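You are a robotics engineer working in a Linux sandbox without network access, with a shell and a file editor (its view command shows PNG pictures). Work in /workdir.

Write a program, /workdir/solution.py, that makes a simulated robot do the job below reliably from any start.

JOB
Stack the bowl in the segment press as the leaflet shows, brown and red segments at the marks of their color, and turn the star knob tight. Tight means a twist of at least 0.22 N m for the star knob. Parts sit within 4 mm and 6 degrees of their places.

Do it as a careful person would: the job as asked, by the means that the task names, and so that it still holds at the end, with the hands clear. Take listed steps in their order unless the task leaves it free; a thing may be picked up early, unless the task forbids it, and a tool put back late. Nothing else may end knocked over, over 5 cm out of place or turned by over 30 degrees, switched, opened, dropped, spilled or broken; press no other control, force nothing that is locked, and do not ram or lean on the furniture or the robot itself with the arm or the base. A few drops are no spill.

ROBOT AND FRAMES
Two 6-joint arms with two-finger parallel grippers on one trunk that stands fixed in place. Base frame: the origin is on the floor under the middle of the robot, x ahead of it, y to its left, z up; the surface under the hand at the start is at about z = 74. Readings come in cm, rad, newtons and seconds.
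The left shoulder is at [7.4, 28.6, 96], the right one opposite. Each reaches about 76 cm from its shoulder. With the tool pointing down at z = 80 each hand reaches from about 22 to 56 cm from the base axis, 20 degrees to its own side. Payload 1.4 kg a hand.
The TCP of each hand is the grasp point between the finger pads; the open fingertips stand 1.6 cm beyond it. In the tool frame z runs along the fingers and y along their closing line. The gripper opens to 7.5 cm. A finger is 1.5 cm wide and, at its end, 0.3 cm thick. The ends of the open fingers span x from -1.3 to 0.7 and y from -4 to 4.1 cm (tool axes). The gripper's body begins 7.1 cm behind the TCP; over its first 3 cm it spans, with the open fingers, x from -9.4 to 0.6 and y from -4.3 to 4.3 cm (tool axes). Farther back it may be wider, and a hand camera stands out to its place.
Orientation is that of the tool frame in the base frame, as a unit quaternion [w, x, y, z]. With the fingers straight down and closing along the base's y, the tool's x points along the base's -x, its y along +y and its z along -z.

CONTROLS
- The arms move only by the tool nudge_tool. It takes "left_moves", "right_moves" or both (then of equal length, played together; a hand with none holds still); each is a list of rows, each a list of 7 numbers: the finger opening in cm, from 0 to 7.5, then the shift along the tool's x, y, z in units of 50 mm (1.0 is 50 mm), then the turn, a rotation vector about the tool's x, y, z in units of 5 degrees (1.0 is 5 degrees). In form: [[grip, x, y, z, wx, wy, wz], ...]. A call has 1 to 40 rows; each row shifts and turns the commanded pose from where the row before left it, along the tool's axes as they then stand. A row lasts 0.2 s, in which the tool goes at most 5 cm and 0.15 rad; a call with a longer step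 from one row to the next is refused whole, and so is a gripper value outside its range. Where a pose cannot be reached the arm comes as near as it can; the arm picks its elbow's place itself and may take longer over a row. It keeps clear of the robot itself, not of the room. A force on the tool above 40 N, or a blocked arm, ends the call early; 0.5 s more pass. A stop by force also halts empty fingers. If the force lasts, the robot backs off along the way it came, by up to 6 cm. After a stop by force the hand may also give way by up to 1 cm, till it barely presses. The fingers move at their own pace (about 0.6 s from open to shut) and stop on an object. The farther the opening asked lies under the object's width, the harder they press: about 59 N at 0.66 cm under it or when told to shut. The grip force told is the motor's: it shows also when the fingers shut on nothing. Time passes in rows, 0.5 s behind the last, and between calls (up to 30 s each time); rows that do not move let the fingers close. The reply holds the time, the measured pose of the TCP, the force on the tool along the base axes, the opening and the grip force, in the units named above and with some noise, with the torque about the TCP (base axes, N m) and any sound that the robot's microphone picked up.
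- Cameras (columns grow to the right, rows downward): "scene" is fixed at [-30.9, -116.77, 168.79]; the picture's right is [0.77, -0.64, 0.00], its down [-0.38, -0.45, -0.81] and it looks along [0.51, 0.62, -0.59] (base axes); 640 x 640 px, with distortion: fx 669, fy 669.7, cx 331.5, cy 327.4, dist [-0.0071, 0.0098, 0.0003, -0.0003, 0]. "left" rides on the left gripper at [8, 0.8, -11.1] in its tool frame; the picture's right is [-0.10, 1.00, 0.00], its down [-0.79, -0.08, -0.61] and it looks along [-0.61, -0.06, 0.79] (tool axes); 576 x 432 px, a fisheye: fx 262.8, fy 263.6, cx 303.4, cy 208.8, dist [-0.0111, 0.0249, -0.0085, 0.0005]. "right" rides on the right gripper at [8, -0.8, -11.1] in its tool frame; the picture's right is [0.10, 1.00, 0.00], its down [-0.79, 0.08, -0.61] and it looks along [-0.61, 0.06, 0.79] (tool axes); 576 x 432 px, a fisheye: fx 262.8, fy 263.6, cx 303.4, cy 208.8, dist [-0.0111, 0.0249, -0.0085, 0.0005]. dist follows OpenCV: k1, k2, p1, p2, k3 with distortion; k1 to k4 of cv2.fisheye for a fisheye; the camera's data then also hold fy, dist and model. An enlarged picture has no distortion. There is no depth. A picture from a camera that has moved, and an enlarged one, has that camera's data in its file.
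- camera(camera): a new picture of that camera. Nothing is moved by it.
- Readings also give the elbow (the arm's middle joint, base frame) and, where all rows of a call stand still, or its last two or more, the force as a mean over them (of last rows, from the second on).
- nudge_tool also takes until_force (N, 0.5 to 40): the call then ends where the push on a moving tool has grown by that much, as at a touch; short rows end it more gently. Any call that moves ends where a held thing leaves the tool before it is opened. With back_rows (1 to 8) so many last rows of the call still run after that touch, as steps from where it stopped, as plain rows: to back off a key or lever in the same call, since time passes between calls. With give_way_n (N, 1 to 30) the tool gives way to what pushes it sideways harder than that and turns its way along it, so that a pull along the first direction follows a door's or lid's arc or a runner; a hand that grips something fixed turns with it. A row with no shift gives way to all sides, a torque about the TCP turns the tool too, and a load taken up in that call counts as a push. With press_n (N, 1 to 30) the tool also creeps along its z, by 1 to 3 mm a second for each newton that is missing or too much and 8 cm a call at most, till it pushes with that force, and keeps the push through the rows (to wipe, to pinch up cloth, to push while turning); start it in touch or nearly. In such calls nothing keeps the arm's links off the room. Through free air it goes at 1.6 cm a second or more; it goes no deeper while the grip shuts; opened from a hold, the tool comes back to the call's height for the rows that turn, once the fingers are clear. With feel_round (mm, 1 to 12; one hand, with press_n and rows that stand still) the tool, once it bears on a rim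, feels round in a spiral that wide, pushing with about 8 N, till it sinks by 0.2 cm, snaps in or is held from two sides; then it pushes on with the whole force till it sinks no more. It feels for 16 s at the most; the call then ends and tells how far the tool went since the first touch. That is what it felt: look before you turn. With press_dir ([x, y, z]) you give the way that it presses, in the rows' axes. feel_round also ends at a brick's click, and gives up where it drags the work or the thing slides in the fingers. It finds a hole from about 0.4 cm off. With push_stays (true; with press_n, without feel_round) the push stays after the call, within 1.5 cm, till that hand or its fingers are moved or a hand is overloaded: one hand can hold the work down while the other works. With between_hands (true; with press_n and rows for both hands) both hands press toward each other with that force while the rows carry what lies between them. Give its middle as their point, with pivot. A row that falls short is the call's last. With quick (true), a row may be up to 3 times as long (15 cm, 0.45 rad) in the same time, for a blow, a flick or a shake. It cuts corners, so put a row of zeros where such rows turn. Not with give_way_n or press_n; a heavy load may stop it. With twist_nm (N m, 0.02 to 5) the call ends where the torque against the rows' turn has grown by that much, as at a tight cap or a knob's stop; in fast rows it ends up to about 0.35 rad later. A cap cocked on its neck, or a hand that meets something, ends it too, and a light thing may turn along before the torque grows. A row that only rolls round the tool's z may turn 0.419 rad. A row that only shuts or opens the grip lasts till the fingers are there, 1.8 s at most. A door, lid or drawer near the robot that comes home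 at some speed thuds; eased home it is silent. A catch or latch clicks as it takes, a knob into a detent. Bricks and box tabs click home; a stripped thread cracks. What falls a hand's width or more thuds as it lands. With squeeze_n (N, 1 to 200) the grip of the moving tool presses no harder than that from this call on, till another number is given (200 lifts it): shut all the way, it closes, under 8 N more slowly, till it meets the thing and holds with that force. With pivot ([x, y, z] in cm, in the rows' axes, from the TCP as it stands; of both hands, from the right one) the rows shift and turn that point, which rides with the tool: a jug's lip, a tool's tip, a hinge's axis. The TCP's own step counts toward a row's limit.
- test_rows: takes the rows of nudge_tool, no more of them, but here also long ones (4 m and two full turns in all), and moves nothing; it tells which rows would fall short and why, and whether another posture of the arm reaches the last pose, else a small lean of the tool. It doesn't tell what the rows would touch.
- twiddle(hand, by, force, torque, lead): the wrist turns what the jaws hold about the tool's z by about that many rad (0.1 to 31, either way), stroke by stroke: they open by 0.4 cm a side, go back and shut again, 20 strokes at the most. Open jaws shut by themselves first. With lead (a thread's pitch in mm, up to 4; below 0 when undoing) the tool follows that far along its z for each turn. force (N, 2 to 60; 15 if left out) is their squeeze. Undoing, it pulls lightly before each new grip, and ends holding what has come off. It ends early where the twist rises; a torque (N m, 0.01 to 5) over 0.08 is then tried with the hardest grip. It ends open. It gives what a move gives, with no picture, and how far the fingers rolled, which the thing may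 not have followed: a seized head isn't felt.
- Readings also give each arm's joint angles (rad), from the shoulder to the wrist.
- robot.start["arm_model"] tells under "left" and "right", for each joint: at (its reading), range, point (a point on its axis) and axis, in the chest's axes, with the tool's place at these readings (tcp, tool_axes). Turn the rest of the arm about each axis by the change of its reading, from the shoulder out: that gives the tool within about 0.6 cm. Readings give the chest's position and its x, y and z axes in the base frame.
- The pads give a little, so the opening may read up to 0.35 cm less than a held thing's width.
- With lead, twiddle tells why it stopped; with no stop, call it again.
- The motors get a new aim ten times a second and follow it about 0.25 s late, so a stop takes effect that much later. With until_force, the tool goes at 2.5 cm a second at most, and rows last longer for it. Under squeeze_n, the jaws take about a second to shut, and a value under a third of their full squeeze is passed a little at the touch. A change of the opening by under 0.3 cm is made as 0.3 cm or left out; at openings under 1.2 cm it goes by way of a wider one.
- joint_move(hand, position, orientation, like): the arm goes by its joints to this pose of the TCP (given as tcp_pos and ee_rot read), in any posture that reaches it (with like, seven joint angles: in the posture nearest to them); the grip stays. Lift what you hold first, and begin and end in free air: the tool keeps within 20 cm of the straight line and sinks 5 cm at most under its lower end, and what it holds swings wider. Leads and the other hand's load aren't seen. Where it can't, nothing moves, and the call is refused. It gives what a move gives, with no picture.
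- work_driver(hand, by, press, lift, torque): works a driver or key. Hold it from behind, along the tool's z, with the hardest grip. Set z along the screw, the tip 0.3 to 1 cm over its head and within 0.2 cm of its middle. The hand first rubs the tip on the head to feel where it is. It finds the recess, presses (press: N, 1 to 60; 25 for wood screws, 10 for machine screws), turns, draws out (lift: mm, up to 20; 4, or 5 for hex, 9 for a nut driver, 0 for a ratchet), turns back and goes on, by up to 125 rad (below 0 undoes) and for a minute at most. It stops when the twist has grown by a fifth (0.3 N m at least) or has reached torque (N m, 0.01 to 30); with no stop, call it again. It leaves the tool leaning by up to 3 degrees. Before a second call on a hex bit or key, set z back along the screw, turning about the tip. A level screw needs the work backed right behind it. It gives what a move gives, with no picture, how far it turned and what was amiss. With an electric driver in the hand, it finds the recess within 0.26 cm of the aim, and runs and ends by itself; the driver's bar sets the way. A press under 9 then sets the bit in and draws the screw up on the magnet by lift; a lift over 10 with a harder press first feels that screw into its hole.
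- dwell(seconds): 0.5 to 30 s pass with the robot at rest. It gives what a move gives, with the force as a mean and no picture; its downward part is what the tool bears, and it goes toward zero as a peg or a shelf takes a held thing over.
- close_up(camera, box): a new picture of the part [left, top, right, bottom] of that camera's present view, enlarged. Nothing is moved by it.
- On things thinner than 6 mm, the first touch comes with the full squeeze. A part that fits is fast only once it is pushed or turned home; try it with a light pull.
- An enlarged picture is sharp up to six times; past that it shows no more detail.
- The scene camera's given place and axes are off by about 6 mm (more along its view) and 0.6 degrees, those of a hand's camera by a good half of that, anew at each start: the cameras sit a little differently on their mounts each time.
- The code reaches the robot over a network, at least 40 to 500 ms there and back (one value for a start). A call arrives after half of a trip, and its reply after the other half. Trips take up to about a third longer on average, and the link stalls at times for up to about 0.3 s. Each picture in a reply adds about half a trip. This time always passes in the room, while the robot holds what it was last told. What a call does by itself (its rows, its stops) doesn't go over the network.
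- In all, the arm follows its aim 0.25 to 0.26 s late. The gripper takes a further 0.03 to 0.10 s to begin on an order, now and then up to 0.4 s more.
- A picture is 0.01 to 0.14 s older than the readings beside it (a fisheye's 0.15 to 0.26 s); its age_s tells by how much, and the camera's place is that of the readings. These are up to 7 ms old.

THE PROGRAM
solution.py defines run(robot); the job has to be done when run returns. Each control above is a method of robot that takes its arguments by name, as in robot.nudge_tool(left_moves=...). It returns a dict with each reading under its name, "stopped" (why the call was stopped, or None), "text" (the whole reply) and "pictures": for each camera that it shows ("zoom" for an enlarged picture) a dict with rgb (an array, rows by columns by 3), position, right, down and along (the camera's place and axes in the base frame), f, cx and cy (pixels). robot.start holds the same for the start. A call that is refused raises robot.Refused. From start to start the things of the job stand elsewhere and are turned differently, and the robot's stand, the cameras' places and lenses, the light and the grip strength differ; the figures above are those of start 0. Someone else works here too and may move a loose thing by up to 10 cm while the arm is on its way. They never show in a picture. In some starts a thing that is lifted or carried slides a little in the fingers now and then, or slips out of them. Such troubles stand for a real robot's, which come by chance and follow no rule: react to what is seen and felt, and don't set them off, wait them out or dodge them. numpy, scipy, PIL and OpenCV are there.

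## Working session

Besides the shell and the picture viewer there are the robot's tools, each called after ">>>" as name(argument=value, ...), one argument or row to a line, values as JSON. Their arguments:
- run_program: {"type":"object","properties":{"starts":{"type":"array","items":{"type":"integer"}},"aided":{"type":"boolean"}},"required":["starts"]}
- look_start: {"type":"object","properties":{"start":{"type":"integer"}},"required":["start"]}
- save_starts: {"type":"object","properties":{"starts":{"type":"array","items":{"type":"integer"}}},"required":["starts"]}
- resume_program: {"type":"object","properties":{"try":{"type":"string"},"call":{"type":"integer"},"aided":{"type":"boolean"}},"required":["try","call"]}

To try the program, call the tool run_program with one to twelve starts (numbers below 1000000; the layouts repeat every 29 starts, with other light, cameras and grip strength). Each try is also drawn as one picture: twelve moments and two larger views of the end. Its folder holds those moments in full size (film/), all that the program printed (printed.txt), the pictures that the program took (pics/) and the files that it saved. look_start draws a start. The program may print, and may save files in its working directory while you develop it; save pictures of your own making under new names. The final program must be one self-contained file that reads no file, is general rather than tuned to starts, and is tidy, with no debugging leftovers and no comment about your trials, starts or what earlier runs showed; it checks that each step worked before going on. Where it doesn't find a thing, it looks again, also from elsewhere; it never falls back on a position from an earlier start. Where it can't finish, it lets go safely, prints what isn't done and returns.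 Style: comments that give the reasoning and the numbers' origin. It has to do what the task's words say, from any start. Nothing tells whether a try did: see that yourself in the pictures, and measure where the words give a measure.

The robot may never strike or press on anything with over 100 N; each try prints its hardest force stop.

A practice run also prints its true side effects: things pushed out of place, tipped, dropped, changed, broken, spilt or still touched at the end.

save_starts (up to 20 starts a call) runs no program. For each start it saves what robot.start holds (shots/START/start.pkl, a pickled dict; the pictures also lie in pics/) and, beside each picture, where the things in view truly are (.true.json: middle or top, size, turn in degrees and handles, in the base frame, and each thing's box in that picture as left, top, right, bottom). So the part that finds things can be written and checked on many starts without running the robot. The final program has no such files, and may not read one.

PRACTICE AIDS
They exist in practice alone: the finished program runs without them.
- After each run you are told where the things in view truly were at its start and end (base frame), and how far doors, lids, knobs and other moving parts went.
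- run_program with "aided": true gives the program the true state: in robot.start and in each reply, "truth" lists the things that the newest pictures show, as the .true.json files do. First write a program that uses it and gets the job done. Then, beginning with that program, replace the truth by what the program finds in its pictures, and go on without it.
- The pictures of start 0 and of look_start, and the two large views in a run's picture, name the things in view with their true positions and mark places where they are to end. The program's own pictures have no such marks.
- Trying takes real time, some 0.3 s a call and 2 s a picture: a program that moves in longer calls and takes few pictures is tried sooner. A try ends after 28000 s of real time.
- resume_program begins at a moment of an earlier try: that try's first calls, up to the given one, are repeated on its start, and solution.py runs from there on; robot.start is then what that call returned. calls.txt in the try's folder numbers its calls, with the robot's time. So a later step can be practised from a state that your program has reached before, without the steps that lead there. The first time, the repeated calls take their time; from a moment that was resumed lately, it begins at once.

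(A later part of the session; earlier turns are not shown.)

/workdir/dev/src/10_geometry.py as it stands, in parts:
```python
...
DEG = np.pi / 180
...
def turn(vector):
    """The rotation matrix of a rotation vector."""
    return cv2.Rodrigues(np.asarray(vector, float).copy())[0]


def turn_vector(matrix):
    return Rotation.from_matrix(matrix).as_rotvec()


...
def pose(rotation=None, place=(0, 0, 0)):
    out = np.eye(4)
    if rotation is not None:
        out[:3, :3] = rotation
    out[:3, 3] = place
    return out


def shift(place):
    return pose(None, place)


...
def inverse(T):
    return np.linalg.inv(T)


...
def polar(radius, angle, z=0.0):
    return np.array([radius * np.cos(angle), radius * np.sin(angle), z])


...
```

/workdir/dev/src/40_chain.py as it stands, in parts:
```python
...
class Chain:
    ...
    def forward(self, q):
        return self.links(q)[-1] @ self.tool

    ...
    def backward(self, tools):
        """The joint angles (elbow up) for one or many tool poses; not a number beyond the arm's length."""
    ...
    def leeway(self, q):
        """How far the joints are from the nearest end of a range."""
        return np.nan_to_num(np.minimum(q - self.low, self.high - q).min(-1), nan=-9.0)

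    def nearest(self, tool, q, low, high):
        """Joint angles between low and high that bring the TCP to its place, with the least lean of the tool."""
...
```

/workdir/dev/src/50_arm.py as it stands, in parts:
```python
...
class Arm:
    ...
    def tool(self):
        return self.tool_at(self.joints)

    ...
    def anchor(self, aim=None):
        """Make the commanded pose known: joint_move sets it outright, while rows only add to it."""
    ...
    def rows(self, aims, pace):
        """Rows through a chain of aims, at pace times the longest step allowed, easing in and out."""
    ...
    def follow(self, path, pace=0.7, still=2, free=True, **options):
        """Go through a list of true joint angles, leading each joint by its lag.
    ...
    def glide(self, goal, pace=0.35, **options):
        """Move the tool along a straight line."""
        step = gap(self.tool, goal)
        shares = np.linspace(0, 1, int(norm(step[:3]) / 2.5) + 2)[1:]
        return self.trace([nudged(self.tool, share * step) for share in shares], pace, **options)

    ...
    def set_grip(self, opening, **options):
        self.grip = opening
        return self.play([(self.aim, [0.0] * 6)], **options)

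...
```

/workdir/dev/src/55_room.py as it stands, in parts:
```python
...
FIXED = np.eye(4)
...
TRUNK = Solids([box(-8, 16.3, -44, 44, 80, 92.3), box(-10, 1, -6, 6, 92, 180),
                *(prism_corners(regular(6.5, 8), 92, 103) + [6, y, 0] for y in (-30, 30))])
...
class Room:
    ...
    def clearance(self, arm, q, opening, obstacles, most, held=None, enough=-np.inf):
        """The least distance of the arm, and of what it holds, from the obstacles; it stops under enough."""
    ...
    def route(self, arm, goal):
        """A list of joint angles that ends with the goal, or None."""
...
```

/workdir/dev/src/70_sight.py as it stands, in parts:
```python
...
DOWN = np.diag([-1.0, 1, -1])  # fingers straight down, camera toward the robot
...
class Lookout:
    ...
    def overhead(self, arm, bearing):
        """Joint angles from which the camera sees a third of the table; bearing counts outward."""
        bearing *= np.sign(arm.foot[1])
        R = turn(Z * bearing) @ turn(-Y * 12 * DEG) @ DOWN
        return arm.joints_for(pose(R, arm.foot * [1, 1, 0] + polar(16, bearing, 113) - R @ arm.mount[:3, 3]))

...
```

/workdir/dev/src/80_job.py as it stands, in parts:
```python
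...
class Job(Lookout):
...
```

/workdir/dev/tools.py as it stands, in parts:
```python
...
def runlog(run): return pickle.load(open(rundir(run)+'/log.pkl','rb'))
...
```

```bash
cd /workdir/runs; grep -vE "  step|gate" 017_start17/trace.txt | sed -n '3,4p;/ 3[0-9][0-9]\.[0-9] z/,$p' | head -90 | cut -c1-200; grep -n "1521\|1520\|1522" 017_start9/calls.txt | cut -c1-300
```

```text
  92.7 z21 press [ 39.2 -20.1  75.5] 89.58 board [ 49.1 -20.3] [20.3 43.4]
  92.7 z21 map wr[ 38 -40]t0 mr[ 45 -56]t1 pr[ 62 -61]t1 ss[53 14]t0 bd[ 53 -38]t0 ms[26 -6]t90 ms[44  2]t0 ms[40 -6]t1 ms[32  2]t0 ms[45 -5]t1 ms[38  2]t0 ws[44  9]t0 ws[32  9]t0 ws[39  9]t0 ps[39 26
 319.4 z75 down [-0.6 -0.9  0.  -0.3  0.4 -0.6]
 323.2 z76 LEFT walnut segment [-0.6 -0.   0.1  0.2 -0.2  0.4] 0.91 97
 323.2 z76 PLAN [call 195] padauk segment [42.  18.6 76.9] t1 lean 1 pinch 0 left -> [32.7 -5.2] t0 effort 1 lean 0 cost 22 cpu 33 wall 395
 329.5 z77    refit TARGET padauk segment [42.  18.6 76.9] 0.98 [ 0.9 -1.5 -3.1 -0.5  0.   0.2]
 337.2 z78    held 0.94 119 [-2.1 -0.   0.3 -0.1 -0.3 -0.2] open 2.3
 348.6 z80    refit TARGET padauk segment [32.5 -4.8 76.6] 0.98 [ 0.5  1.2  0.6  0.2  0.2 -0.4]
 348.6 z80 PLAN [call 209] padauk segment [32.5 -4.7 76.7] t0 lean 0 pinch 0 right -> seat 0 effort 0 lean 0 cost 10 cpu 34 wall 416
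 364.9 z81    refit TARGET padauk segment [32.5 -4.7 76.7] 0.98 [-0.3  1.7  0.9  0.4 -0.3  0.2]
 372.1 z82    held 0.98 119 [-0.5 -0.1  0.9 -0.1 -0.3  0.4] open 2.3
 390.9 z91 down [-0.8  0.2  0.8  0.8  0.2  0. ]
 394.4 z92 LEFT padauk segment [ 0.4  0.   0.1  0.  -0.3  0.2] 0.72 95
 394.4 z92 PLAN [call 242] padauk segment [39.8 25.9 75.3] t90 lean 35 pinch 2 left -> [32.7 -5.2] t20 effort 1 lean 35 cost 43 cpu 36 wall 460
 406.5 z93    refit TARGET padauk segment [39.8 25.9 75.3] 0.96 [-1.5 -3.  -1.1 -0.1  0.7 -0.1]
 414.1 z93    !! nudge_tool stopped in row 6 (left hand): the held thing left the tool
 417.9 z93 SLIPPED 0.0 [39.8 26.  80.3]
 420.8 z93 HUNT padauk segment [39.6 25.2 79.4] False
 425.8 z94   -> [39.5 25.6 75.4]
 425.8 z94 PLAN [call 256] padauk segment [39.5 25.6 75.4] t90 lean 35 pinch 2 left -> [32.7 -5.2] t20 effort 1 lean 35 cost 43 cpu 37 wall 480
 431.5 z95    refit TARGET padauk segment [39.5 25.6 75.4] 0.86 [ 3.  -3.  -1.7 -0.   0.7 -0.1]
 439.5 z95    !! nudge_tool stopped in row 5 (left hand): the held thing left the tool
 443.1 z95 SLIPPED 0.0 [40.1 25.8 80.6]
 446.1 z95 HUNT padauk segment [39.9 25.1 79.7] False
 451.7 z96   -> [39.1 25.4 75.5]
 451.7 z96 PLAN [call 271] padauk segment [39.1 25.4 75.5] t90 lean 35 pinch 2 left -> [32.7 -5.2] t20 effort 1 lean 35 cost 43 cpu 38 wall 495
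 458.0 z97    refit TARGET padauk segment [39.1 25.4 75.5] 0.86 [ 2.2 -3.9 -2.7 -0.2  0.4 -0.1]
 465.8 z97    !! nudge_tool stopped in row 5 (left hand): the held thing left the tool
 469.6 z97 SLIPPED 0.0 [39.5 25.6 80.8]
 472.1 z97 HUNT padauk segment [39.3 24.7 79.8] False
 477.2 z98   -> [38.9 24.5 75.4]
 477.2 z98 PLAN [call 286] padauk segment [38.9 24.5 75.4] t90 lean 35 pinch 2 left -> [32.7 -5.2] t20 effort 1 lean 35 cost 43 cpu 39 wall 511
 483.6 z99    refit TARGET padauk segment [38.9 24.5 75.4] 0.8 [ 3.  -2.1 11.6  0.7  6.3 -1.5]
 485.1 z100    refit TARGET padauk segment [39.2 24.3 76.6] 0.86 [ -0.8  -1.9 -13.6  -2.5  -4.7   0.5]
 485.1 z100 PICK FAILED 5.19
 485.1 z100 PLAN [call 292] padauk segment [39.1 24.1 75.2] t88 lean 42 pinch 2 left -> [34.4 11.3] t20 effort 1 lean 30 cost 44 cpu 40 wall 517
 494.4 z101    refit TARGET padauk segment [39.1 24.1 75.2] 0.92 [ 0.9  1.8 -1.   1.4 -0.2 -0.8]
 503.1 z102    held 0.94 148 [-1.3 -0.1  1.1  0.5  0.8  0.2] open 3.24
 514.1 z104    refit TARGET padauk segment [34.3 11.4 76.6] 0.99 [-1.6 -2.9  5.5 -0.9  0.4  0.1]
 514.1 z104    level left 5.31 4.95
 514.1 z104 PLAN [call 307] padauk segment [34.1 11.1 77.1] t1 lean 1 pinch 0 right -> seat -120 effort 0 lean 0 cost 11 cpu 41 wall 541
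 531.6 z105    refit TARGET padauk segment [34.1 11.1 77.1] 0.96 [-2.6  0.3 -2.2  1.7  0.8  0.1]
 531.6 z105    level right 2.54 2.28
 541.7 z106    held 0.56 50 [ -9.4   0.6 -11.7   3.4 -35.6  -3.1] open 2.11
 541.7 z106 REPLAN False
 541.7 z106   -> right -> [32.7 -5.5] t20 effort 1 lean 15
 546.7 z107    held 0.44 95 [ 14.7   0.2   6.1  -2.9 -18.6   2. ] open 2.11
 553.0 z108    refit TARGET padauk segment [33.3 -8.8 76.6] 0.93 [  6.3  -2.7  11.6  -9.4 -87.6   1. ]
 553.0 z108 PLAN [call 325] padauk segment [33.9 -9.1 77.8] t89 lean 29 pinch 1 left -> [32.7 -5.2] t90 effort 1 lean 25 cost 46 cpu 43 wall 590
 568.8 z109    refit TARGET padauk segment [33.9 -9.1 77.8] 0.87 [ -0.9   4.  -10.3  -2.5  -0.9   0.9]
 579.4 z110    held 0.68 129 [  3.3   0.   -7.7  -0.1 -32.8  -0.1] open 2.11
 579.4 z110 REPLAN False
 579.4 z110   -> left -> [32.7 -5.2] t90 effort 1 lean 50
 583.1 z111    held 0.77 80 [  0.3   0.2   0.1  -0.5 -13.3  -0.6] open 2.11
 589.2 z112    refit TARGET padauk segment [32.8 -5.1 77. ] 0.93 [  -5.   -19.6   -3.2 -101.3   24.7    0.3]
 589.2 z112 PLAN [call 342] padauk segment [32.3 -7.  76.7] t90 lean 45 pinch 2 left -> [32.7 -5.2] t20 effort 1 lean 25 cost 43 cpu 45 wall 621
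 595.6 z113    refit TARGET padauk segment [32.3 -7.  76.7] 0.96 [ 3.2  0.6  0.5 -0.1 -0.  -1.4]
 595.6 z113    !! nudge_tool 
 596.6 z113    !! nudge_tool 
 598.0 z113    !! nudge_tool 
 599.6 z113    !! nudge_tool 
 607.1 z113 PICK FAILED 5.15
 607.1 z113 PLAN [call 353] padauk segment [32.6 -7.  76.7] t90 lean 40 pinch 2 right -> [32.7 -5.2] t20 effort 1 lean 30 cost 42 cpu 46 wall 632
 607.1 z113    !! nudge_tool 
 614.6 z113 PICK FAILED 3.71
 614.6 z113 PLAN [call 355] padauk segment [32.6 -7.  76.7] t90 lean 40 pinch 2 right -> [32.7 -5.2] t20 effort 1 lean 30 cost 42 cpu 47 wall 636
 616.6 z113    !! nudge_tool 
 625.6 z113 PICK FAILED 5.23
 625.6 z113 PLAN [call 358] padauk segment [32.6 -7.  76.7] t90 lean 40 pinch 2 right -> [32.7 -5.2] t20 effort 1 lean 30 cost 42 cpu 48 wall 642
 625.6 z113    !! nudge_tool 
 628.0 z113 PICK FAILED 5.23
 628.0 z113 PLAN [call 360] padauk segment [32.6 -7.  76.7] t90 lean 40 pinch 2 right -> [32.7 -5.2] t20 effort 1 lean 30 cost 42 cpu 49 wall 644
 628.0 z113    !! nudge_tool 
 629.6 z114    refit TARGET padauk segment [32.6 -7.  76.7] 0.93 [-3.5  4.7  2.6  0.3  0.  -0.2]
 629.6 z114    level right 2.4 2.35
 629.6 z114 PICK FAILED 5.23
 639.1 z114 END cpu 49.21 wall 650.66
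868:868 1520.4 s nudge_tool
869:869 1521.5 s nudge_tool
```

```bash
cd /workdir/dev; cat > t_plays.py <<'E'
import sys; from offline import *
np.set_printoptions(suppress=True,linewidth=200,precision=2)
run=sys.argv[1]; t0,t1=map(float,sys.argv[2:4]); L=runlog(run)
for l in L:
    if l['what']=='play' and t0<=l['t']<=t1:
        print(f"{l['t']:.1f}",l['side'][0],len(l['aims']),'tcp',l['tool'][:3,3].round(1),'q',l['read'],'lag',((l['aims'][-1]-l['read'])*1000).round(),'F',l['force'],l['opening'],l['options'] or '',(l['stopped'] or '')[:30])
E
python3 t_plays.py 17_17 586 640 | cut -c1-220; python3 t_plays.py 17_9 1500 1523;  python3 t_plays.py 17_25 360 401; cat src/40_chain.py
```

```text
586.8 l 1 tcp [32.8 -4.8 77.7] q [ 0.69  0.68  1.98  0.03  0.79 -0.92] lag [ -5.  27.   9. -20. -16.  -9.] F [ 0.47 -0.97  3.62] 4.72  
589.2 l 9 tcp [32.8 -4.8 82.1] q [ 0.69  0.56  1.95  0.18  0.78 -0.92] lag [ -5. -34. -20.  17. -15.  -5.] F [-2.09 -0.75 -5.38] 4.72  
595.6 l 23 tcp [31.9 -5.4 81.4] q [1.08 0.53 1.97 0.13 2.11 0.61] lag [ 36. -28.  -1. -26.  68. 111.] F [ 4.92 -2.29 -2.6 ] 5.23  
596.6 l 5 tcp [31.9 -5.4 81.6] q [1.08 0.53 1.97 0.13 2.11 0.61] lag [  34.   74.   27. -124.   57.   86.] F [ 4.8 -2.4 -2.5] 5.23  
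598.0 l 6 tcp [31.9 -6.6 82.1] q [1.09 0.53 1.97 0.08 2.11 0.62] lag [  26.  133.   39. -149.   56.   69.] F [ 1.9 -1.6  2.3] 5.23  
599.6 l 4 tcp [31.8 -6.8 81.9] q [1.09 0.53 1.98 0.08 2.11 0.62] lag [  33.  142.   72. -171.   58.   70.] F [-0.8  0.   0.2] 5.23  fell short
600.8 l 9 tcp [32.1 -6.7 81.7] q [1.09 0.54 1.98 0.05 2.11 0.63] lag [  32.  132.   64. -146.   59.   67.] F [ 1.  -0.9  3.4] 5.23  
601.9 l 3 tcp [32.1 -6.7 81.6] q [1.09 0.54 1.98 0.05 2.11 0.63] lag [  31.  131.   63. -144.   57.   67.] F [ 0.37 -0.17  4.23] 5.23  
603.1 l 1 tcp [32.  -6.7 81.6] q [1.09 0.55 1.98 0.05 2.11 0.63] lag [  30.  131.   62. -143.   57.   66.] F [0.69 0.12 4.22] 0.0 {'squeeze_n': 50} 
604.1 l 1 tcp [31.9 -6.8 81.6] q [1.09 0.55 1.98 0.05 2.11 0.63] lag [  29.  131.   61. -143.   56.   65.] F [1.04 0.   3.8 ] 5.15  
607.1 l 12 tcp [32.7 -7.9 90.5] q [1.08 0.4  1.8  0.36 2.11 0.62] lag [  23.    6.  105. -119.   29.   33.] F [-0.53  0.58 -5.54] 5.15  
614.6 l 31 tcp [ 27.2  50.6 106.4] q [-0.74  0.13  1.35  1.51  1.63  0.13] lag [-175. -173.  259. -105.  -53.  -91.] F [0.5 0.5 0.7] 5.15  fell short
616.6 l 4 tcp [ 21.7  51.2 103.7] q [-0.91 -0.02  1.62  1.39  1.59  0.06] lag [ -8. -20.  23. -27. -20. -15.] F [4.05 3.24 4.  ] 5.15  
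625.6 r 40 tcp [32.6 -5.9 83.1] q [0.93 0.31 2.21 0.25 2.2  0.79] lag [-13.  32.  18. 103. -14. 244.] F [-1.8 -1.8  0.1] 5.23  fell short
628.0 r 7 tcp [32.4 -5.9 82.9] q [0.93 0.31 2.21 0.27 2.2  0.84] lag [-12.  33.  16.  89.  29. 193.] F [-1.  -0.1 -0.4] 5.23  fell short
629.6 r 4 tcp [32.3 -5.6 82.9] q [0.93 0.31 2.21 0.27 2.2  0.9 ] lag [-12.  33.  -1.  82.  27. 138.] F [-1.3 -1.3  1.6] 5.23  
636.8 r 31 tcp [ 26.7 -49.8 104.9] q [-0.78  0.06  1.5   1.43  1.58  0.01] lag [-148. -132.  145.   -6.  -21.  -49.] F [ 4.13 -2.44  1.29] 5.23  
637.9 l 3 tcp [ 21.7  51.3 103.9] q [-0.91 -0.03  1.62  1.39  1.59  0.06] lag [ -6. -23. -21.  22. -19. -16.] F [ 1.37 -0.61 -4.48] 5.15  
639.1 r 3 tcp [ 26.4 -50.3 105.1] q [-0.8   0.05  1.5   1.41  1.58 -0.  ] lag [-143. -126.  153.  -42.  -17.  -48.] F [ 5.12 -3.69  4.55] 5.23  
1500.8 l 31 tcp [36.5 32.6 93.9] q [-0.22  0.16  1.84  1.18  1.56  1.7 ] lag [ 18. -31.  26. -32.  24.  25.] F [6.87 2.91 1.86] 6.2  
1502.9 l 4 tcp [36.5 32.5 93.6] q [-0.22  0.16  1.85  1.17  1.56  1.71] lag [ 14.  19.  15. -25.  22.  18.] F [0.09 0.48 2.92] 6.2  
1505.2 l 1 tcp [36.7 32.6 93.5] q [-0.22  0.16  1.85  1.16  1.57  1.71] lag [ 14.  17.  12. -16.  21.  20.] F [-1.14  0.43  2.6 ] 4.34 {'squeeze_n': 12} 
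1521.5 l 42 tcp [36.7 32.3 93.4] q [ 0.05  0.17  1.84  1.16  1.55 -1.73] lag [ -5. -30.  21. -30.  38.  -9.] F [ 6.99 -3.81  1.04] 4.28 {'twist_nm': 0.15} 
367.2 r 66 tcp [ 23.4 -18.8  85.2] q [ 0.68  0.08  2.3   0.84  1.59 -0.75] lag [  7. -25.  14. -22.  16. -14.] F [ 5.84  2.94 -0.91] 2.3  
368.8 r 4 tcp [ 23.3 -18.6  83.1] q [ 0.69  0.13  2.34  0.74  1.59 -0.75] lag [  2.  17.  11. -20. -17. -15.] F [ 0.29 -0.54  2.78] 2.3  
370.4 r 4 tcp [ 23.3 -18.6  82.7] q [ 0.69  0.15  2.34  0.73  1.59 -0.74] lag [  2.  15.  12. -20.  17.  11.] F [-0.27 -1.13  3.3 ] 2.3  
371.8 r 3 tcp [ 23.4 -18.7  82.4] q [ 0.69  0.16  2.34  0.72  1.6  -0.74] lag [  1.  19.  11. -21.  15.  10.] F [ 0.28 -0.48  3.07] 2.3  
373.2 r 3 tcp [ 23.3 -18.8  81.9] q [ 0.69  0.18  2.35  0.69  1.6  -0.74] lag [ -0.  12.  15. -24.  13.   8.] F [ 0.58 -0.42  3.53] 2.3  
374.4 r 3 tcp [ 23.3 -18.8  81.5] q [ 0.69  0.19  2.35  0.68  1.6  -0.74] lag [  1.  23.  10. -25.  13.   8.] F [-0.92 -0.69  5.64] 2.3  
375.6 r 3 tcp [ 23.2 -18.8  81.5] q [ 0.7   0.19  2.36  0.68  1.61 -0.74] lag [ -0.  23.  25. -51.   1.   4.] F [1.13 0.03 9.92] 2.3  
377.8 r 7 tcp [ 23.2 -18.8  81.4] q [ 0.7   0.19  2.36  0.68  1.61 -0.74] lag [-16.  22.  14. -36. -35. -22.] F [-2.93  0.59  8.49] 2.3  
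379.2 r 3 tcp [ 23.2 -18.9  81.5] q [ 0.7   0.19  2.36  0.68  1.61 -0.74] lag [ -7.  24.  12. -41. -30. -14.] F [-2.41 -0.27  8.36] 2.3  
380.6 r 3 tcp [ 23.2 -18.8  81.5] q [ 0.7   0.19  2.36  0.68  1.61 -0.74] lag [ -9.  23.  12. -40. -32. -13.] F [-2.51 -1.35  8.11] 2.3  
383.2 r 8 tcp [ 23.3 -18.8  85.3] q [ 0.69  0.1   2.28  0.86  1.6  -0.74] lag [ -4. -29. -12.  16. -12.  -8.] F [ 0.32  0.85 -4.93] 2.3  
385.4 r 7 tcp [ 23.3 -18.7  83. ] q [ 0.69  0.15  2.33  0.75  1.6  -0.75] lag [-14.  17.  16. -25. -20. -16.] F [-1.31  1.59  3.81] 2.3  
386.8 r 3 tcp [ 23.3 -18.7  82.5] q [ 0.69  0.17  2.33  0.74  1.6  -0.74] lag [-14.  17.  12. -21. -19.  10.] F [-1.06  0.71  3.18] 2.3  
388.2 r 3 tcp [ 23.2 -18.8  82.2] q [ 0.69  0.17  2.34  0.72  1.6  -0.74] lag [-13.   8.  22. -30. -19.  10.] F [-0.81  0.79  3.85] 2.3  
389.6 r 3 tcp [ 23.2 -18.8  81.9] q [ 0.69  0.18  2.34  0.7   1.6  -0.74] lag [-12.  17.  14. -21. -19.   8.] F [-0.75  0.49  3.61] 2.3  
391.2 r 4 tcp [ 23.3 -18.7  82. ] q [ 0.69  0.17  2.35  0.7   1.59 -0.74] lag [-10. -22.  11. -17. -16.   9.] F [ 3.76  4.27 -2.17] 2.3  
392.8 r 4 tcp [ 23.3 -18.7  82. ] q [ 0.69  0.17  2.35  0.7   1.59 -0.74] lag [-12.  19.  11. -18. -18.   8.] F [-1.68  0.32  3.35] 2.3  
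394.4 r 4 tcp [ 23.3 -18.7  81.5] q [ 0.69  0.2   2.35  0.69  1.59 -0.75] lag [-11.  16.  13. -24. -17. -14.] F [-2.11  1.12  3.4 ] 2.3  
395.8 r 4 tcp [ 23.3 -18.7  80.9] q [ 0.69  0.2   2.37  0.65  1.59 -0.75] lag [-10.  14.  20. -20. -12. -13.] F [-0.57  2.01  3.46] 2.3  
397.0 r 3 tcp [ 23.3 -18.7  80.6] q [ 0.68  0.21  2.38  0.63  1.59 -0.75] lag [-14.  21.  12. -10. -11. -19.] F [-1.13  2.34  5.26] 2.3  
398.2 r 1 tcp [ 23.3 -18.7  80.5] q [ 0.68  0.21  2.38  0.63  1.59 -0.75] lag [-14.  19.  12.  -9. -11. -13.] F [-1.2   2.01  4.11] 4.9  
400.4 r 8 tcp [ 23.3 -18.9  84.9] q [ 0.68  0.09  2.3   0.84  1.59 -0.76] lag [ -7. -26. -15.  15.  -9. -10.] F [-0.73  1.52 -4.68] 4.9  
# ---------------------------------------------------------------------------------------------
# Kinematics of one arm, from robot.start["arm_model"].
# ---------------------------------------------------------------------------------------------
JOINTS = [0, 1, 3, 4, 5, 6]  # the third of the seven readings belongs to no joint


def turns(axis, angles):
    """Rotation matrices about one axis, for many angles."""
    K = np.cross(np.eye(3), axis)
    angles = np.asarray(angles)[..., None, None]
    return np.eye(3) + np.sin(angles) * K + (1 - np.cos(angles)) * (K @ K)


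def angle_about(axis, a, b):
    return np.arctan2(np.cross(a, b) @ axis, (a * b).sum(-1) - (a @ axis) * (b @ axis))


def apply(matrices, vectors):
    return np.einsum("...ij,...j->...i", matrices, vectors)


class Chain:
    """Base turn, three parallel pitch joints, wrist yaw and roll."""

    def __init__(self, start, side):
        model = start["arm_model"][side]
        chest = pose(Rotation.from_matrix(np.array(start["chest axes"]).T).as_matrix(), start["chest position"])
        self.at = np.array(model["at"])[JOINTS]
        self.low, self.high = np.array(model["range"])[JOINTS].T
        self.points = carry(chest, np.array(model["point"])[JOINTS])
        self.axes = unit(np.array(model["axis"])[JOINTS]) @ chest[:3, :3].T
        self.tool = chest @ pose(Rotation.from_matrix(np.array(model["tool_axes"]).T).as_matrix(), model["tcp"])
        self.wrist = self.points[5] + self.axes[5] * ((self.points[4] - self.points[5]) @ self.axes[5])
        # The elbow stays bent by 20 degrees; nearer to straight, small steps would take large turns.
        self.bend = angle_about(self.axes[1], self.points[2] - self.points[1], self.points[3] - self.points[2])
        self.low[2] = self.at[2] - self.bend + 20 * DEG

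    def links(self, q):
        """The motion of each link from where the model has it."""
        T, out = np.eye(4), []
        for point, axis, angle in zip(self.points, self.axes, q - self.at):
            R = turn(axis * angle)
            T = T @ pose(R, point - R @ point)
            out.append(T)
        return out

    def forward(self, q):
        return self.links(q)[-1] @ self.tool

    def joint_points(self, q):
        return np.array([carry(T, p) for T, p in zip(self.links(q), self.points)])

    def balls(self, q):
        """The centres of balls of 4.5 cm radius that fill the forearm and the two wrist motors."""
        links, points = self.links(q), self.joint_points(q)
        motor = carry(links[3], self.points[4] + 3.3 * unit(self.points[4] - self.wrist))
        return np.vstack([np.linspace(points[2], points[3], 6), motor, carry(links[3], self.wrist)])

    def jacobian(self, q):
        links = self.links(q)
        axes = np.array([T[:3, :3] @ a for T, a in zip(links, self.axes)])
        levers = (links[-1] @ self.tool)[:3, 3] - [carry(T, p) for T, p in zip(links, self.points)]
        return np.vstack([np.cross(axes, levers).T, axes.T])

    def backward(self, tools):
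        """The joint angles (elbow up) for one or many tool poses; not a number beyond the arm's length."""
        (a1, n, _, _, a5, a6), (p1, p2, p3, p4, _, _) = self.axes, self.points
        motion = np.asarray(tools) @ inverse(self.tool)
        wrist = apply(motion[..., :3, :3], self.wrist) + motion[..., :3, 3]
        t1 = angle_about(a1, self.wrist - p1, wrist - p1)
        undo = turns(a1, -t1)
        rest = undo @ motion[..., :3, :3]
        roll_axis = rest @ a6
        way = np.sign(n @ np.cross(a5, a6))
        t5 = np.arcsin(np.clip(way * roll_axis @ n, -1, 1)) - np.arcsin(way * a6 @ n)
        pitch = angle_about(n, turns(a5, t5) @ a6, roll_axis)
        t6 = angle_about(a6, a5, turns(a5, -t5) @ turns(n, -pitch) @ rest @ a5)
        reach = p1 + apply(undo, wrist - p1) - turns(n, pitch) @ (self.wrist - p4) - p2
        upper, fore = p3 - p2, p4 - p3
        cosine = ((reach ** 2).sum(-1) - upper @ upper - fore @ fore) / (2 * norm(upper) * norm(fore))
        t3 = np.arccos(np.where(np.abs(cosine) < 1, cosine, np.nan)) - self.bend
        t2 = angle_about(n, upper + turns(n, t3) @ fore, reach)
        q = self.at + np.stack([t1, t2, t3, pitch - t2 - t3, t5, t6], -1)
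        middle = (self.low + self.high) / 2
        return middle + wrap(q - middle)

    def leeway(self, q):
        """How far the joints are from the nearest end of a range."""
        return np.nan_to_num(np.minimum(q - self.low, self.high - q).min(-1), nan=-9.0)

    def nearest(self, tool, q, low, high):
        """Joint angles between low and high that bring the TCP to its place, with the least lean of the tool."""
        weight = np.array([1, 1, 1, 2, 2, 2.0])
        for _ in range(25):
            miss, J = weight * gap(self.forward(q), tool), weight[:, None] * self.jacobian(q)
            pull = J.T @ miss
            J[:, ((q <= low) & (pull < 0)) | ((q >= high) & (pull > 0))] = 0
            step = np.linalg.solve(J.T @ J + 0.5 * np.eye(6), J.T @ miss)
            q = np.clip(q + step * min(1, 0.3 / max(np.abs(step).max(), 1e-9)), low, high)
            if np.abs(step).max() < 1e-3:
                break
        return q
```

```bash
cd /workdir/dev; cat build.py; python3 - <<'E'
import pickle,numpy as np
s=pickle.load(open('/workdir/runs/017_start17/start.pkl','rb'))
np.set_printoptions(suppress=True,precision=2,linewidth=200)
for k,v in s['arm_model']['left'].items(): print(k,np.array(v) if k!='note' else v)
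E
cat > exp2.py <<'E'
import pickle
def run(robot):
    job=Job(robot); out=open('scan.txt','w'); R=[]
    for arm in job.arms:
        arm.anchor()
        if arm.tool[2,3]<98: arm.glide(shift(Z*(98-arm.tool[2,3]))@arm.tool,.5)
    for arm in job.arms: arm.follow([job.overhead(arm,55*DEG)])
    def test(arm,qs,tag):
        T=arm.chain.forward(arm.aim); rows=[]
        for q in qs:
            N=arm.chain.forward(np.array(q)); st=inverse(T)@N; T=N
            rows.append([float(arm.grip)]+np.r_[st[:3,3]/5,turn_vector(st[:3,:3])/(5*DEG)].tolist())
        try: r=robot.test_rows(**{arm.side+'_moves':rows}); t=r['text']; keys=list(r)
        except robot.Refused as e: t='REFUSED '+str(e); keys=[]
        print(tag,arm.side,np.round(qs[-1],2),'::',t[:900].replace('\n',' | '),file=out,flush=True); R.append((tag,arm.side,qs,t)); return keys
    L,Rr=job.arms
    print(test(L,np.linspace(L.aim,[1.12,.5,1.97,.1,2.18,.72],20)[1:],'a'),file=out)
    test(L,np.linspace(L.aim,[0,.3,1.7,.1,2.18,.72],20)[1:],'b')
    test(Rr,np.linspace(Rr.aim,[.92,.34,2.23,.35,2.19,1.03],20)[1:],'c')
    for j4 in (-.6,0,.6,1.2):
        for j5 in (.3,.6,.9,2.2,2.5,2.8):
            a=np.array([0,.2,1.5,j4,j5,0]); 
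            qs=list(np.linspace(L.aim,a,5)[1:])+[a+[0,0,0,0,0,x] for x in list(np.arange(.2,2.05,.2))+[1,0]+list(-np.arange(.2,2.05,.2))]
            test(L,qs,f'scan {j4} {j5}')
    pickle.dump(R,open('scan.pkl','wb'))
E
python3 build.py exp2.py
```

```text
"""python3 dev/build.py [extra dev files]: concatenates src/ (+ dev files) into solution.py"""
import glob,sys
parts=[open(p).read() for p in sorted(glob.glob('/workdir/dev/src/*.py'))]+[open('/workdir/dev/'+p).read() for p in sys.argv[1:]]
text='\n\n\n'.join(p.strip('\n') for p in parts)+'\n'
compile(text,'solution.py','exec'); open('/workdir/solution.py','w').write(text); print(text.count('\n'),'lines')
at [0.57 0.31 0.   1.47 1.35 1.59 0.56]
range [[-2.58  3.02]
 [-1.54  2.06]
 [ 0.    0.  ]
 [ 0.03  3.05]
 [-1.54  1.54]
 [ 0.03  3.11]
 [-2.06  2.06]]
point [[ 6.   30.   -4.09]
 [ 7.68 28.92  0.  ]
 [ 7.68 28.92  0.  ]
 [14.51 24.55 25.12]
 [35.75 10.97 25.92]
 [39.16  8.79 18.58]
 [35.9  10.94 15.  ]]
axis [[ 0.    0.   -1.  ]
 [ 0.54  0.84  0.  ]
 [ 0.    0.    0.  ]
 [ 0.54  0.84  0.  ]
 [ 0.54  0.84  0.  ]
 [ 0.84 -0.54  0.01]
 [-0.02 -0.01  1.  ]]
slides [False False False False False False False]
tcp [31.75 11.07  1.81]
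tool_axes [[-1.    0.01 -0.02]
 [ 0.01  1.    0.01]
 [ 0.02  0.01 -1.  ]]
2406 lines
```

>>> run_program(
  starts=[17],
  aided=true,
)

```text
start 17: the program ran to its end; ended at 12 s after 31 calls; force stops 0; side effects: none; picture: runs/018_start17/film.png
truly, at the start (base frame, cm): segment press middle [38.7, -20.0, 83.3], turned -90.0 degrees; maple segment middle [25.4, -6.3, 75.2], turned 93.0 degrees; walnut segment middle [31.5, 8.6, 76.6], turned -88.0 degrees; maple segment middle [31.5, 1.8, 76.6], turned -92.0 degrees; padauk segment middle [31.5, 15.4, 76.6], turned -85.0 degrees; maple segment middle [39.4, -6.0, 76.6], turned 103.0 degrees; walnut segment middle [38.9, 9.3, 76.6], turned -156.0 degrees; maple segment middle [37.7, 1.8, 76.6], turned -86.0 degrees; padauk segment middle [39.2, 25.6, 75.2], turned -13.0 degrees; maple segment middle [43.9, -5.0, 76.6], turned -94.0 degrees; walnut segment middle [43.9, 8.6, 76.6], turned -87.0 degrees; maple segment middle [43.9, 1.8, 76.6], turned -91.0 degrees; padauk segment middle [41.4, 18.2, 76.6], turned 131.0 degrees; centering spider middle [53.3, 13.8, 79.0], turned 14.0 degrees; large walnut ring middle [37.3, -40.0, 76.4], turned -90.0 degrees; middle maple ring middle [45.0, -55.5, 76.4], turned -90.0 degrees
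truly, at the end (base frame, cm): segment press middle [38.7, -20.0, 83.3], turned -90.0 degrees; maple segment middle [25.4, -6.3, 75.2], turned 93.0 degrees; walnut segment middle [31.5, 8.6, 76.6], turned -88.0 degrees; maple segment middle [31.5, 1.8, 76.6], turned -92.0 degrees; padauk segment middle [31.5, 15.4, 76.6], turned -85.0 degrees; maple segment middle [39.4, -6.0, 76.6], turned 103.0 degrees; walnut segment middle [38.9, 9.3, 76.6], turned -156.0 degrees; maple segment middle [37.7, 1.8, 76.6], turned -86.0 degrees; padauk segment middle [39.2, 25.6, 75.2], turned -13.0 degrees; maple segment middle [43.9, -5.0, 76.6], turned -94.0 degrees; walnut segment middle [43.9, 8.6, 76.6], turned -87.0 degrees; maple segment middle [43.9, 1.8, 76.6], turned -91.0 degrees; padauk segment middle [41.4, 18.2, 76.6], turned 131.0 degrees; centering spider middle [53.3, 13.8, 79.0], turned 14.0 degrees; large walnut ring middle [37.3, -40.0, 76.4], turned -90.0 degrees; middle maple ring middle [45.0, -55.5, 76.4], turned -90.0 degrees
```

```bash
cd /workdir/runs/018_start17; cut -c1-420 scan.txt
```

```text
a left [1.12 0.5  1.97 0.1  2.18 0.72] :: left hand would fall short: row 19 (row 19: the arm would meet the robot's body; short by 0.6 cm and 0.017 rad; no clear posture reaches the last pose from here; it does with the tool turned by [-0.175, 0.035, -0.192] rad about the base axes)
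['stopped', 'text', 'left hand would fall short', 'truth', 'pictures']
b left [0.   0.3  1.7  0.1  2.18 0.72] :: every row is in reach
c right [0.92 0.34 2.23 0.35 2.19 1.03] :: right hand would fall short: row 19 (row 19: the arm would meet the robot's body; short by 1.8 cm and 0.035 rad; no clear posture reaches the last pose from here; it does with the tool turned by [-0.105, 0.192, -0.122] rad about the base axes)
scan -0.6 0.3 left [ 0.   0.2  1.5 -0.6  0.3 -2. ] :: every row is in reach
scan -0.6 0.6 left [ 0.   0.2  1.5 -0.6  0.6 -2. ] :: every row is in reach
scan -0.6 0.9 left [ 0.   0.2  1.5 -0.6  0.9 -2. ] :: every row is in reach
scan -0.6 2.2 left [ 0.   0.2  1.5 -0.6  2.2 -2. ] :: every row is in reach
scan -0.6 2.5 left [ 0.   0.2  1.5 -0.6  2.5 -2. ] :: every row is in reach
scan -0.6 2.8 left [ 0.   0.2  1.5 -0.6  2.8 -2. ] :: every row is in reach
scan 0 0.3 left [ 0.   0.2  1.5  0.   0.3 -2. ] :: every row is in reach
scan 0 0.6 left [ 0.   0.2  1.5  0.   0.6 -2. ] :: every row is in reach
scan 0 0.9 left [ 0.   0.2  1.5  0.   0.9 -2. ] :: every row is in reach
scan 0 2.2 left [ 0.   0.2  1.5  0.   2.2 -2. ] :: every row is in reach
scan 0 2.5 left [ 0.   0.2  1.5  0.   2.5 -2. ] :: every row is in reach
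scan 0 2.8 left [ 0.   0.2  1.5  0.   2.8 -2. ] :: every row is in reach
scan 0.6 0.3 left [ 0.   0.2  1.5  0.6  0.3 -2. ] :: every row is in reach
scan 0.6 0.6 left [ 0.   0.2  1.5  0.6  0.6 -2. ] :: every row is in reach
scan 0.6 0.9 left [ 0.   0.2  1.5  0.6  0.9 -2. ] :: every row is in reach
scan 0.6 2.2 left [ 0.   0.2  1.5  0.6  2.2 -2. ] :: every row is in reach
scan 0.6 2.5 left [ 0.   0.2  1.5  0.6  2.5 -2. ] :: every row is in reach
scan 0.6 2.8 left [ 0.   0.2  1.5  0.6  2.8 -2. ] :: every row is in reach
scan 1.2 0.3 left [ 0.   0.2  1.5  1.2  0.3 -2. ] :: every row is in reach
scan 1.2 0.6 left [ 0.   0.2  1.5  1.2  0.6 -2. ] :: every row is in reach
scan 1.2 0.9 left [ 0.   0.2  1.5  1.2  0.9 -2. ] :: every row is in reach
scan 1.2 2.2 left [ 0.   0.2  1.5  1.2  2.2 -2. ] :: every row is in reach
scan 1.2 2.5 left [ 0.   0.2  1.5  1.2  2.5 -2. ] :: every row is in reach
scan 1.2 2.8 left [ 0.   0.2  1.5  1.2  2.8 -2. ] :: every row is in reach
```

```bash
cd /workdir/dev; cat > exp2.py <<'E'
import pickle,re
def run(robot):
    job=Job(robot); out=open('scan.txt','w'); R=[]; rnd=np.random.default_rng(int(robot.start['left_tcp_pos'][0]*100))
    for arm in job.arms:
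        arm.anchor()
        if arm.tool[2,3]<98: arm.glide(shift(Z*(98-arm.tool[2,3]))@arm.tool,.5)
    for arm in job.arms: arm.errors[:]=0; arm.follow([job.overhead(arm,55*DEG)]); arm.set_grip(4.5)
    def test(arm,Ts):
        T=arm.chain.forward(arm.aim); rows=[]
        for N in Ts:
            st=inverse(T)@N; T=N
            rows.append([float(arm.grip)]+np.r_[st[:3,3]/5,turn_vector(st[:3,:3])/(5*DEG)].tolist())
        try: t=robot.test_rows(**{arm.side+'_moves':rows})['text']
        except robot.Refused as e: t='REFUSED '+str(e)
        return t
    n=0
    while n<110:
        arm=job.arms[n%2]; s=np.sign(arm.foot[1])
        lean=rnd.uniform(0,55*DEG)*(rnd.random()<.8); Rm=turn(polar(lean,rnd.uniform(0,2*np.pi)))@turn(Z*rnd.uniform(-np.pi,np.pi))@DOWN
        p=np.array([0,s*rnd.uniform(-12,62),rnd.uniform(76,92)])
        xs=np.arange(55,8,-.5); Ts=np.array([pose(Rm,p+X*x) for x in xs]); qs=arm.chain.backward(Ts); ok=arm.chain.leeway(qs)>.06
        cl=np.array([job.room.clearance(arm,q,4.5,[(TRUNK,FIXED)],20) if o else -9 for q,o in zip(qs,ok)])
        good=np.flatnonzero(ok&(cl>6))
        if not len(good): continue
        i=good[-1]; j=i
        while j+1<len(xs) and ok[j+1] and j-i<29: j+=1
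        if cl[j]>0.5: continue
        way=job.room.route(arm,qs[i]) if False else None
        hi=arm.nearest(shift(Z*(100-Ts[i][2,3])+X*4)@Ts[i],qs[i])
        lead=list(np.linspace(arm.aim,hi,8)[1:])+list(np.linspace(hi,qs[i],4)[1:])
        t=test(arm,[arm.chain.forward(q) for q in lead[:-1]]+list(Ts[i:j+1])); n+=1
        print(arm.side,p.round(),round(lean/DEG),'::',t[:200].replace('\n',' | '),file=out,flush=True); R.append((arm.side,np.array(lead[:-1]+list(qs[i:j+1])),t))
    pickle.dump((R,{k:v for k,v in robot.start.items()}),open('scan.pkl','wb'))
E
python3 build.py exp2.py
```

```text
2414 lines
```

>>> run_program(
  starts=[17,3],
  aided=true,
)

```text
start 17: the program ran to its end; ended at 25 s after 116 calls; force stops 0; side effects: none; picture: runs/019_start17/film.png
truly, at the start (base frame, cm): segment press middle [38.7, -20.0, 83.3], turned -90.0 degrees; maple segment middle [25.4, -6.3, 75.2], turned 93.0 degrees; walnut segment middle [31.5, 8.6, 76.6], turned -88.0 degrees; maple segment middle [31.5, 1.8, 76.6], turned -92.0 degrees; padauk segment middle [31.5, 15.4, 76.6], turned -85.0 degrees; maple segment middle [39.4, -6.0, 76.6], turned 103.0 degrees; walnut segment middle [38.9, 9.3, 76.6], turned -156.0 degrees; maple segment middle [37.7, 1.8, 76.6], turned -86.0 degrees; padauk segment middle [39.2, 25.6, 75.2], turned -13.0 degrees; maple segment middle [43.9, -5.0, 76.6], turned -94.0 degrees; walnut segment middle [43.9, 8.6, 76.6], turned -87.0 degrees; maple segment middle [43.9, 1.8, 76.6], turned -91.0 degrees; padauk segment middle [41.4, 18.2, 76.6], turned 131.0 degrees; centering spider middle [53.3, 13.8, 79.0], turned 14.0 degrees; large walnut ring middle [37.3, -40.0, 76.4], turned -90.0 degrees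; middle maple ring middle [45.0, -55.5, 76.4], turned -90.0 degrees
truly, at the end (base frame, cm): segment press middle [38.7, -20.0, 83.3], turned -90.0 degrees; maple segment middle [25.4, -6.3, 75.2], turned 93.0 degrees; walnut segment middle [31.5, 8.6, 76.6], turned -88.0 degrees; maple segment middle [31.5, 1.8, 76.6], turned -92.0 degrees; padauk segment middle [31.5, 15.4, 76.6], turned -85.0 degrees; maple segment middle [39.4, -6.0, 76.6], turned 103.0 degrees; walnut segment middle [38.9, 9.3, 76.6], turned -156.0 degrees; maple segment middle [37.7, 1.8, 76.6], turned -86.0 degrees; padauk segment middle [39.2, 25.6, 75.2], turned -13.0 degrees; maple segment middle [43.9, -5.0, 76.6], turned -94.0 degrees; walnut segment middle [43.9, 8.6, 76.6], turned -87.0 degrees; maple segment middle [43.9, 1.8, 76.6], turned -91.0 degrees; padauk segment middle [41.4, 18.2, 76.6], turned 131.0 degrees; centering spider middle [53.3, 13.8, 79.0], turned 14.0 degrees; large walnut ring middle [37.3, -40.0, 76.4], turned -90.0 degrees; middle maple ring middle [45.0, -55.5, 76.4], turned -90.0 degrees

start 3: the program ran to its end; ended at 30 s after 116 calls; force stops 0; side effects: none; picture: runs/019_start3/film.png
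truly, at the start (base frame, cm): segment press middle [28.7, -20.0, 83.3], turned -90.0 degrees; maple segment middle [20.7, -3.1, 76.6], turned -65.0 degrees; walnut segment middle [20.0, 13.4, 76.6], turned 50.0 degrees; maple segment middle [20.1, 2.6, 76.6], turned -121.0 degrees; padauk segment middle [23.1, 27.8, 75.1], turned 2.0 degrees; maple segment middle [27.7, -5.0, 76.6], turned -89.0 degrees; walnut segment middle [27.7, 8.6, 76.6], turned -93.0 degrees; maple segment middle [27.7, 1.8, 76.6], turned -86.0 degrees; padauk segment middle [27.7, 15.4, 76.6], turned -90.0 degrees; maple segment middle [34.4, -2.5, 76.6], turned 161.0 degrees; walnut segment middle [33.9, 8.6, 76.6], turned -87.0 degrees; maple segment middle [34.9, 3.5, 76.6], turned 0.0 degrees; padauk segment middle [32.4, 21.5, 76.6], turned -154.0 degrees; centering spider middle [51.6, 4.7, 79.0], turned 138.0 degrees; large walnut ring middle [27.3, -40.0, 76.4], turned -90.0 degrees; middle maple ring middle [35.1, -60.9, 76.4], turned -165.0 degrees
truly, at the end (base frame, cm): segment press middle [28.7, -20.0, 83.3], turned -90.0 degrees; maple segment middle [20.7, -3.1, 76.6], turned -65.0 degrees; walnut segment middle [20.0, 13.4, 76.6], turned 50.0 degrees; maple segment middle [20.1, 2.6, 76.6], turned -121.0 degrees; padauk segment middle [23.1, 27.8, 75.1], turned 2.0 degrees; maple segment middle [27.7, -5.0, 76.6], turned -89.0 degrees; walnut segment middle [27.7, 8.6, 76.6], turned -93.0 degrees; maple segment middle [27.7, 1.8, 76.6], turned -86.0 degrees; padauk segment middle [27.7, 15.4, 76.6], turned -90.0 degrees; maple segment middle [34.4, -2.5, 76.6], turned 161.0 degrees; walnut segment middle [33.9, 8.6, 76.6], turned -87.0 degrees; maple segment middle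 [34.9, 3.5, 76.6], turned 0.0 degrees; padauk segment middle [32.4, 21.5, 76.6], turned -154.0 degrees; centering spider middle [51.6, 4.7, 79.0], turned 138.0 degrees; large walnut ring middle [27.3, -40.0, 76.4], turned -90.0 degrees; middle maple ring middle [35.1, -60.9, 76.4], turned -165.0 degrees
```

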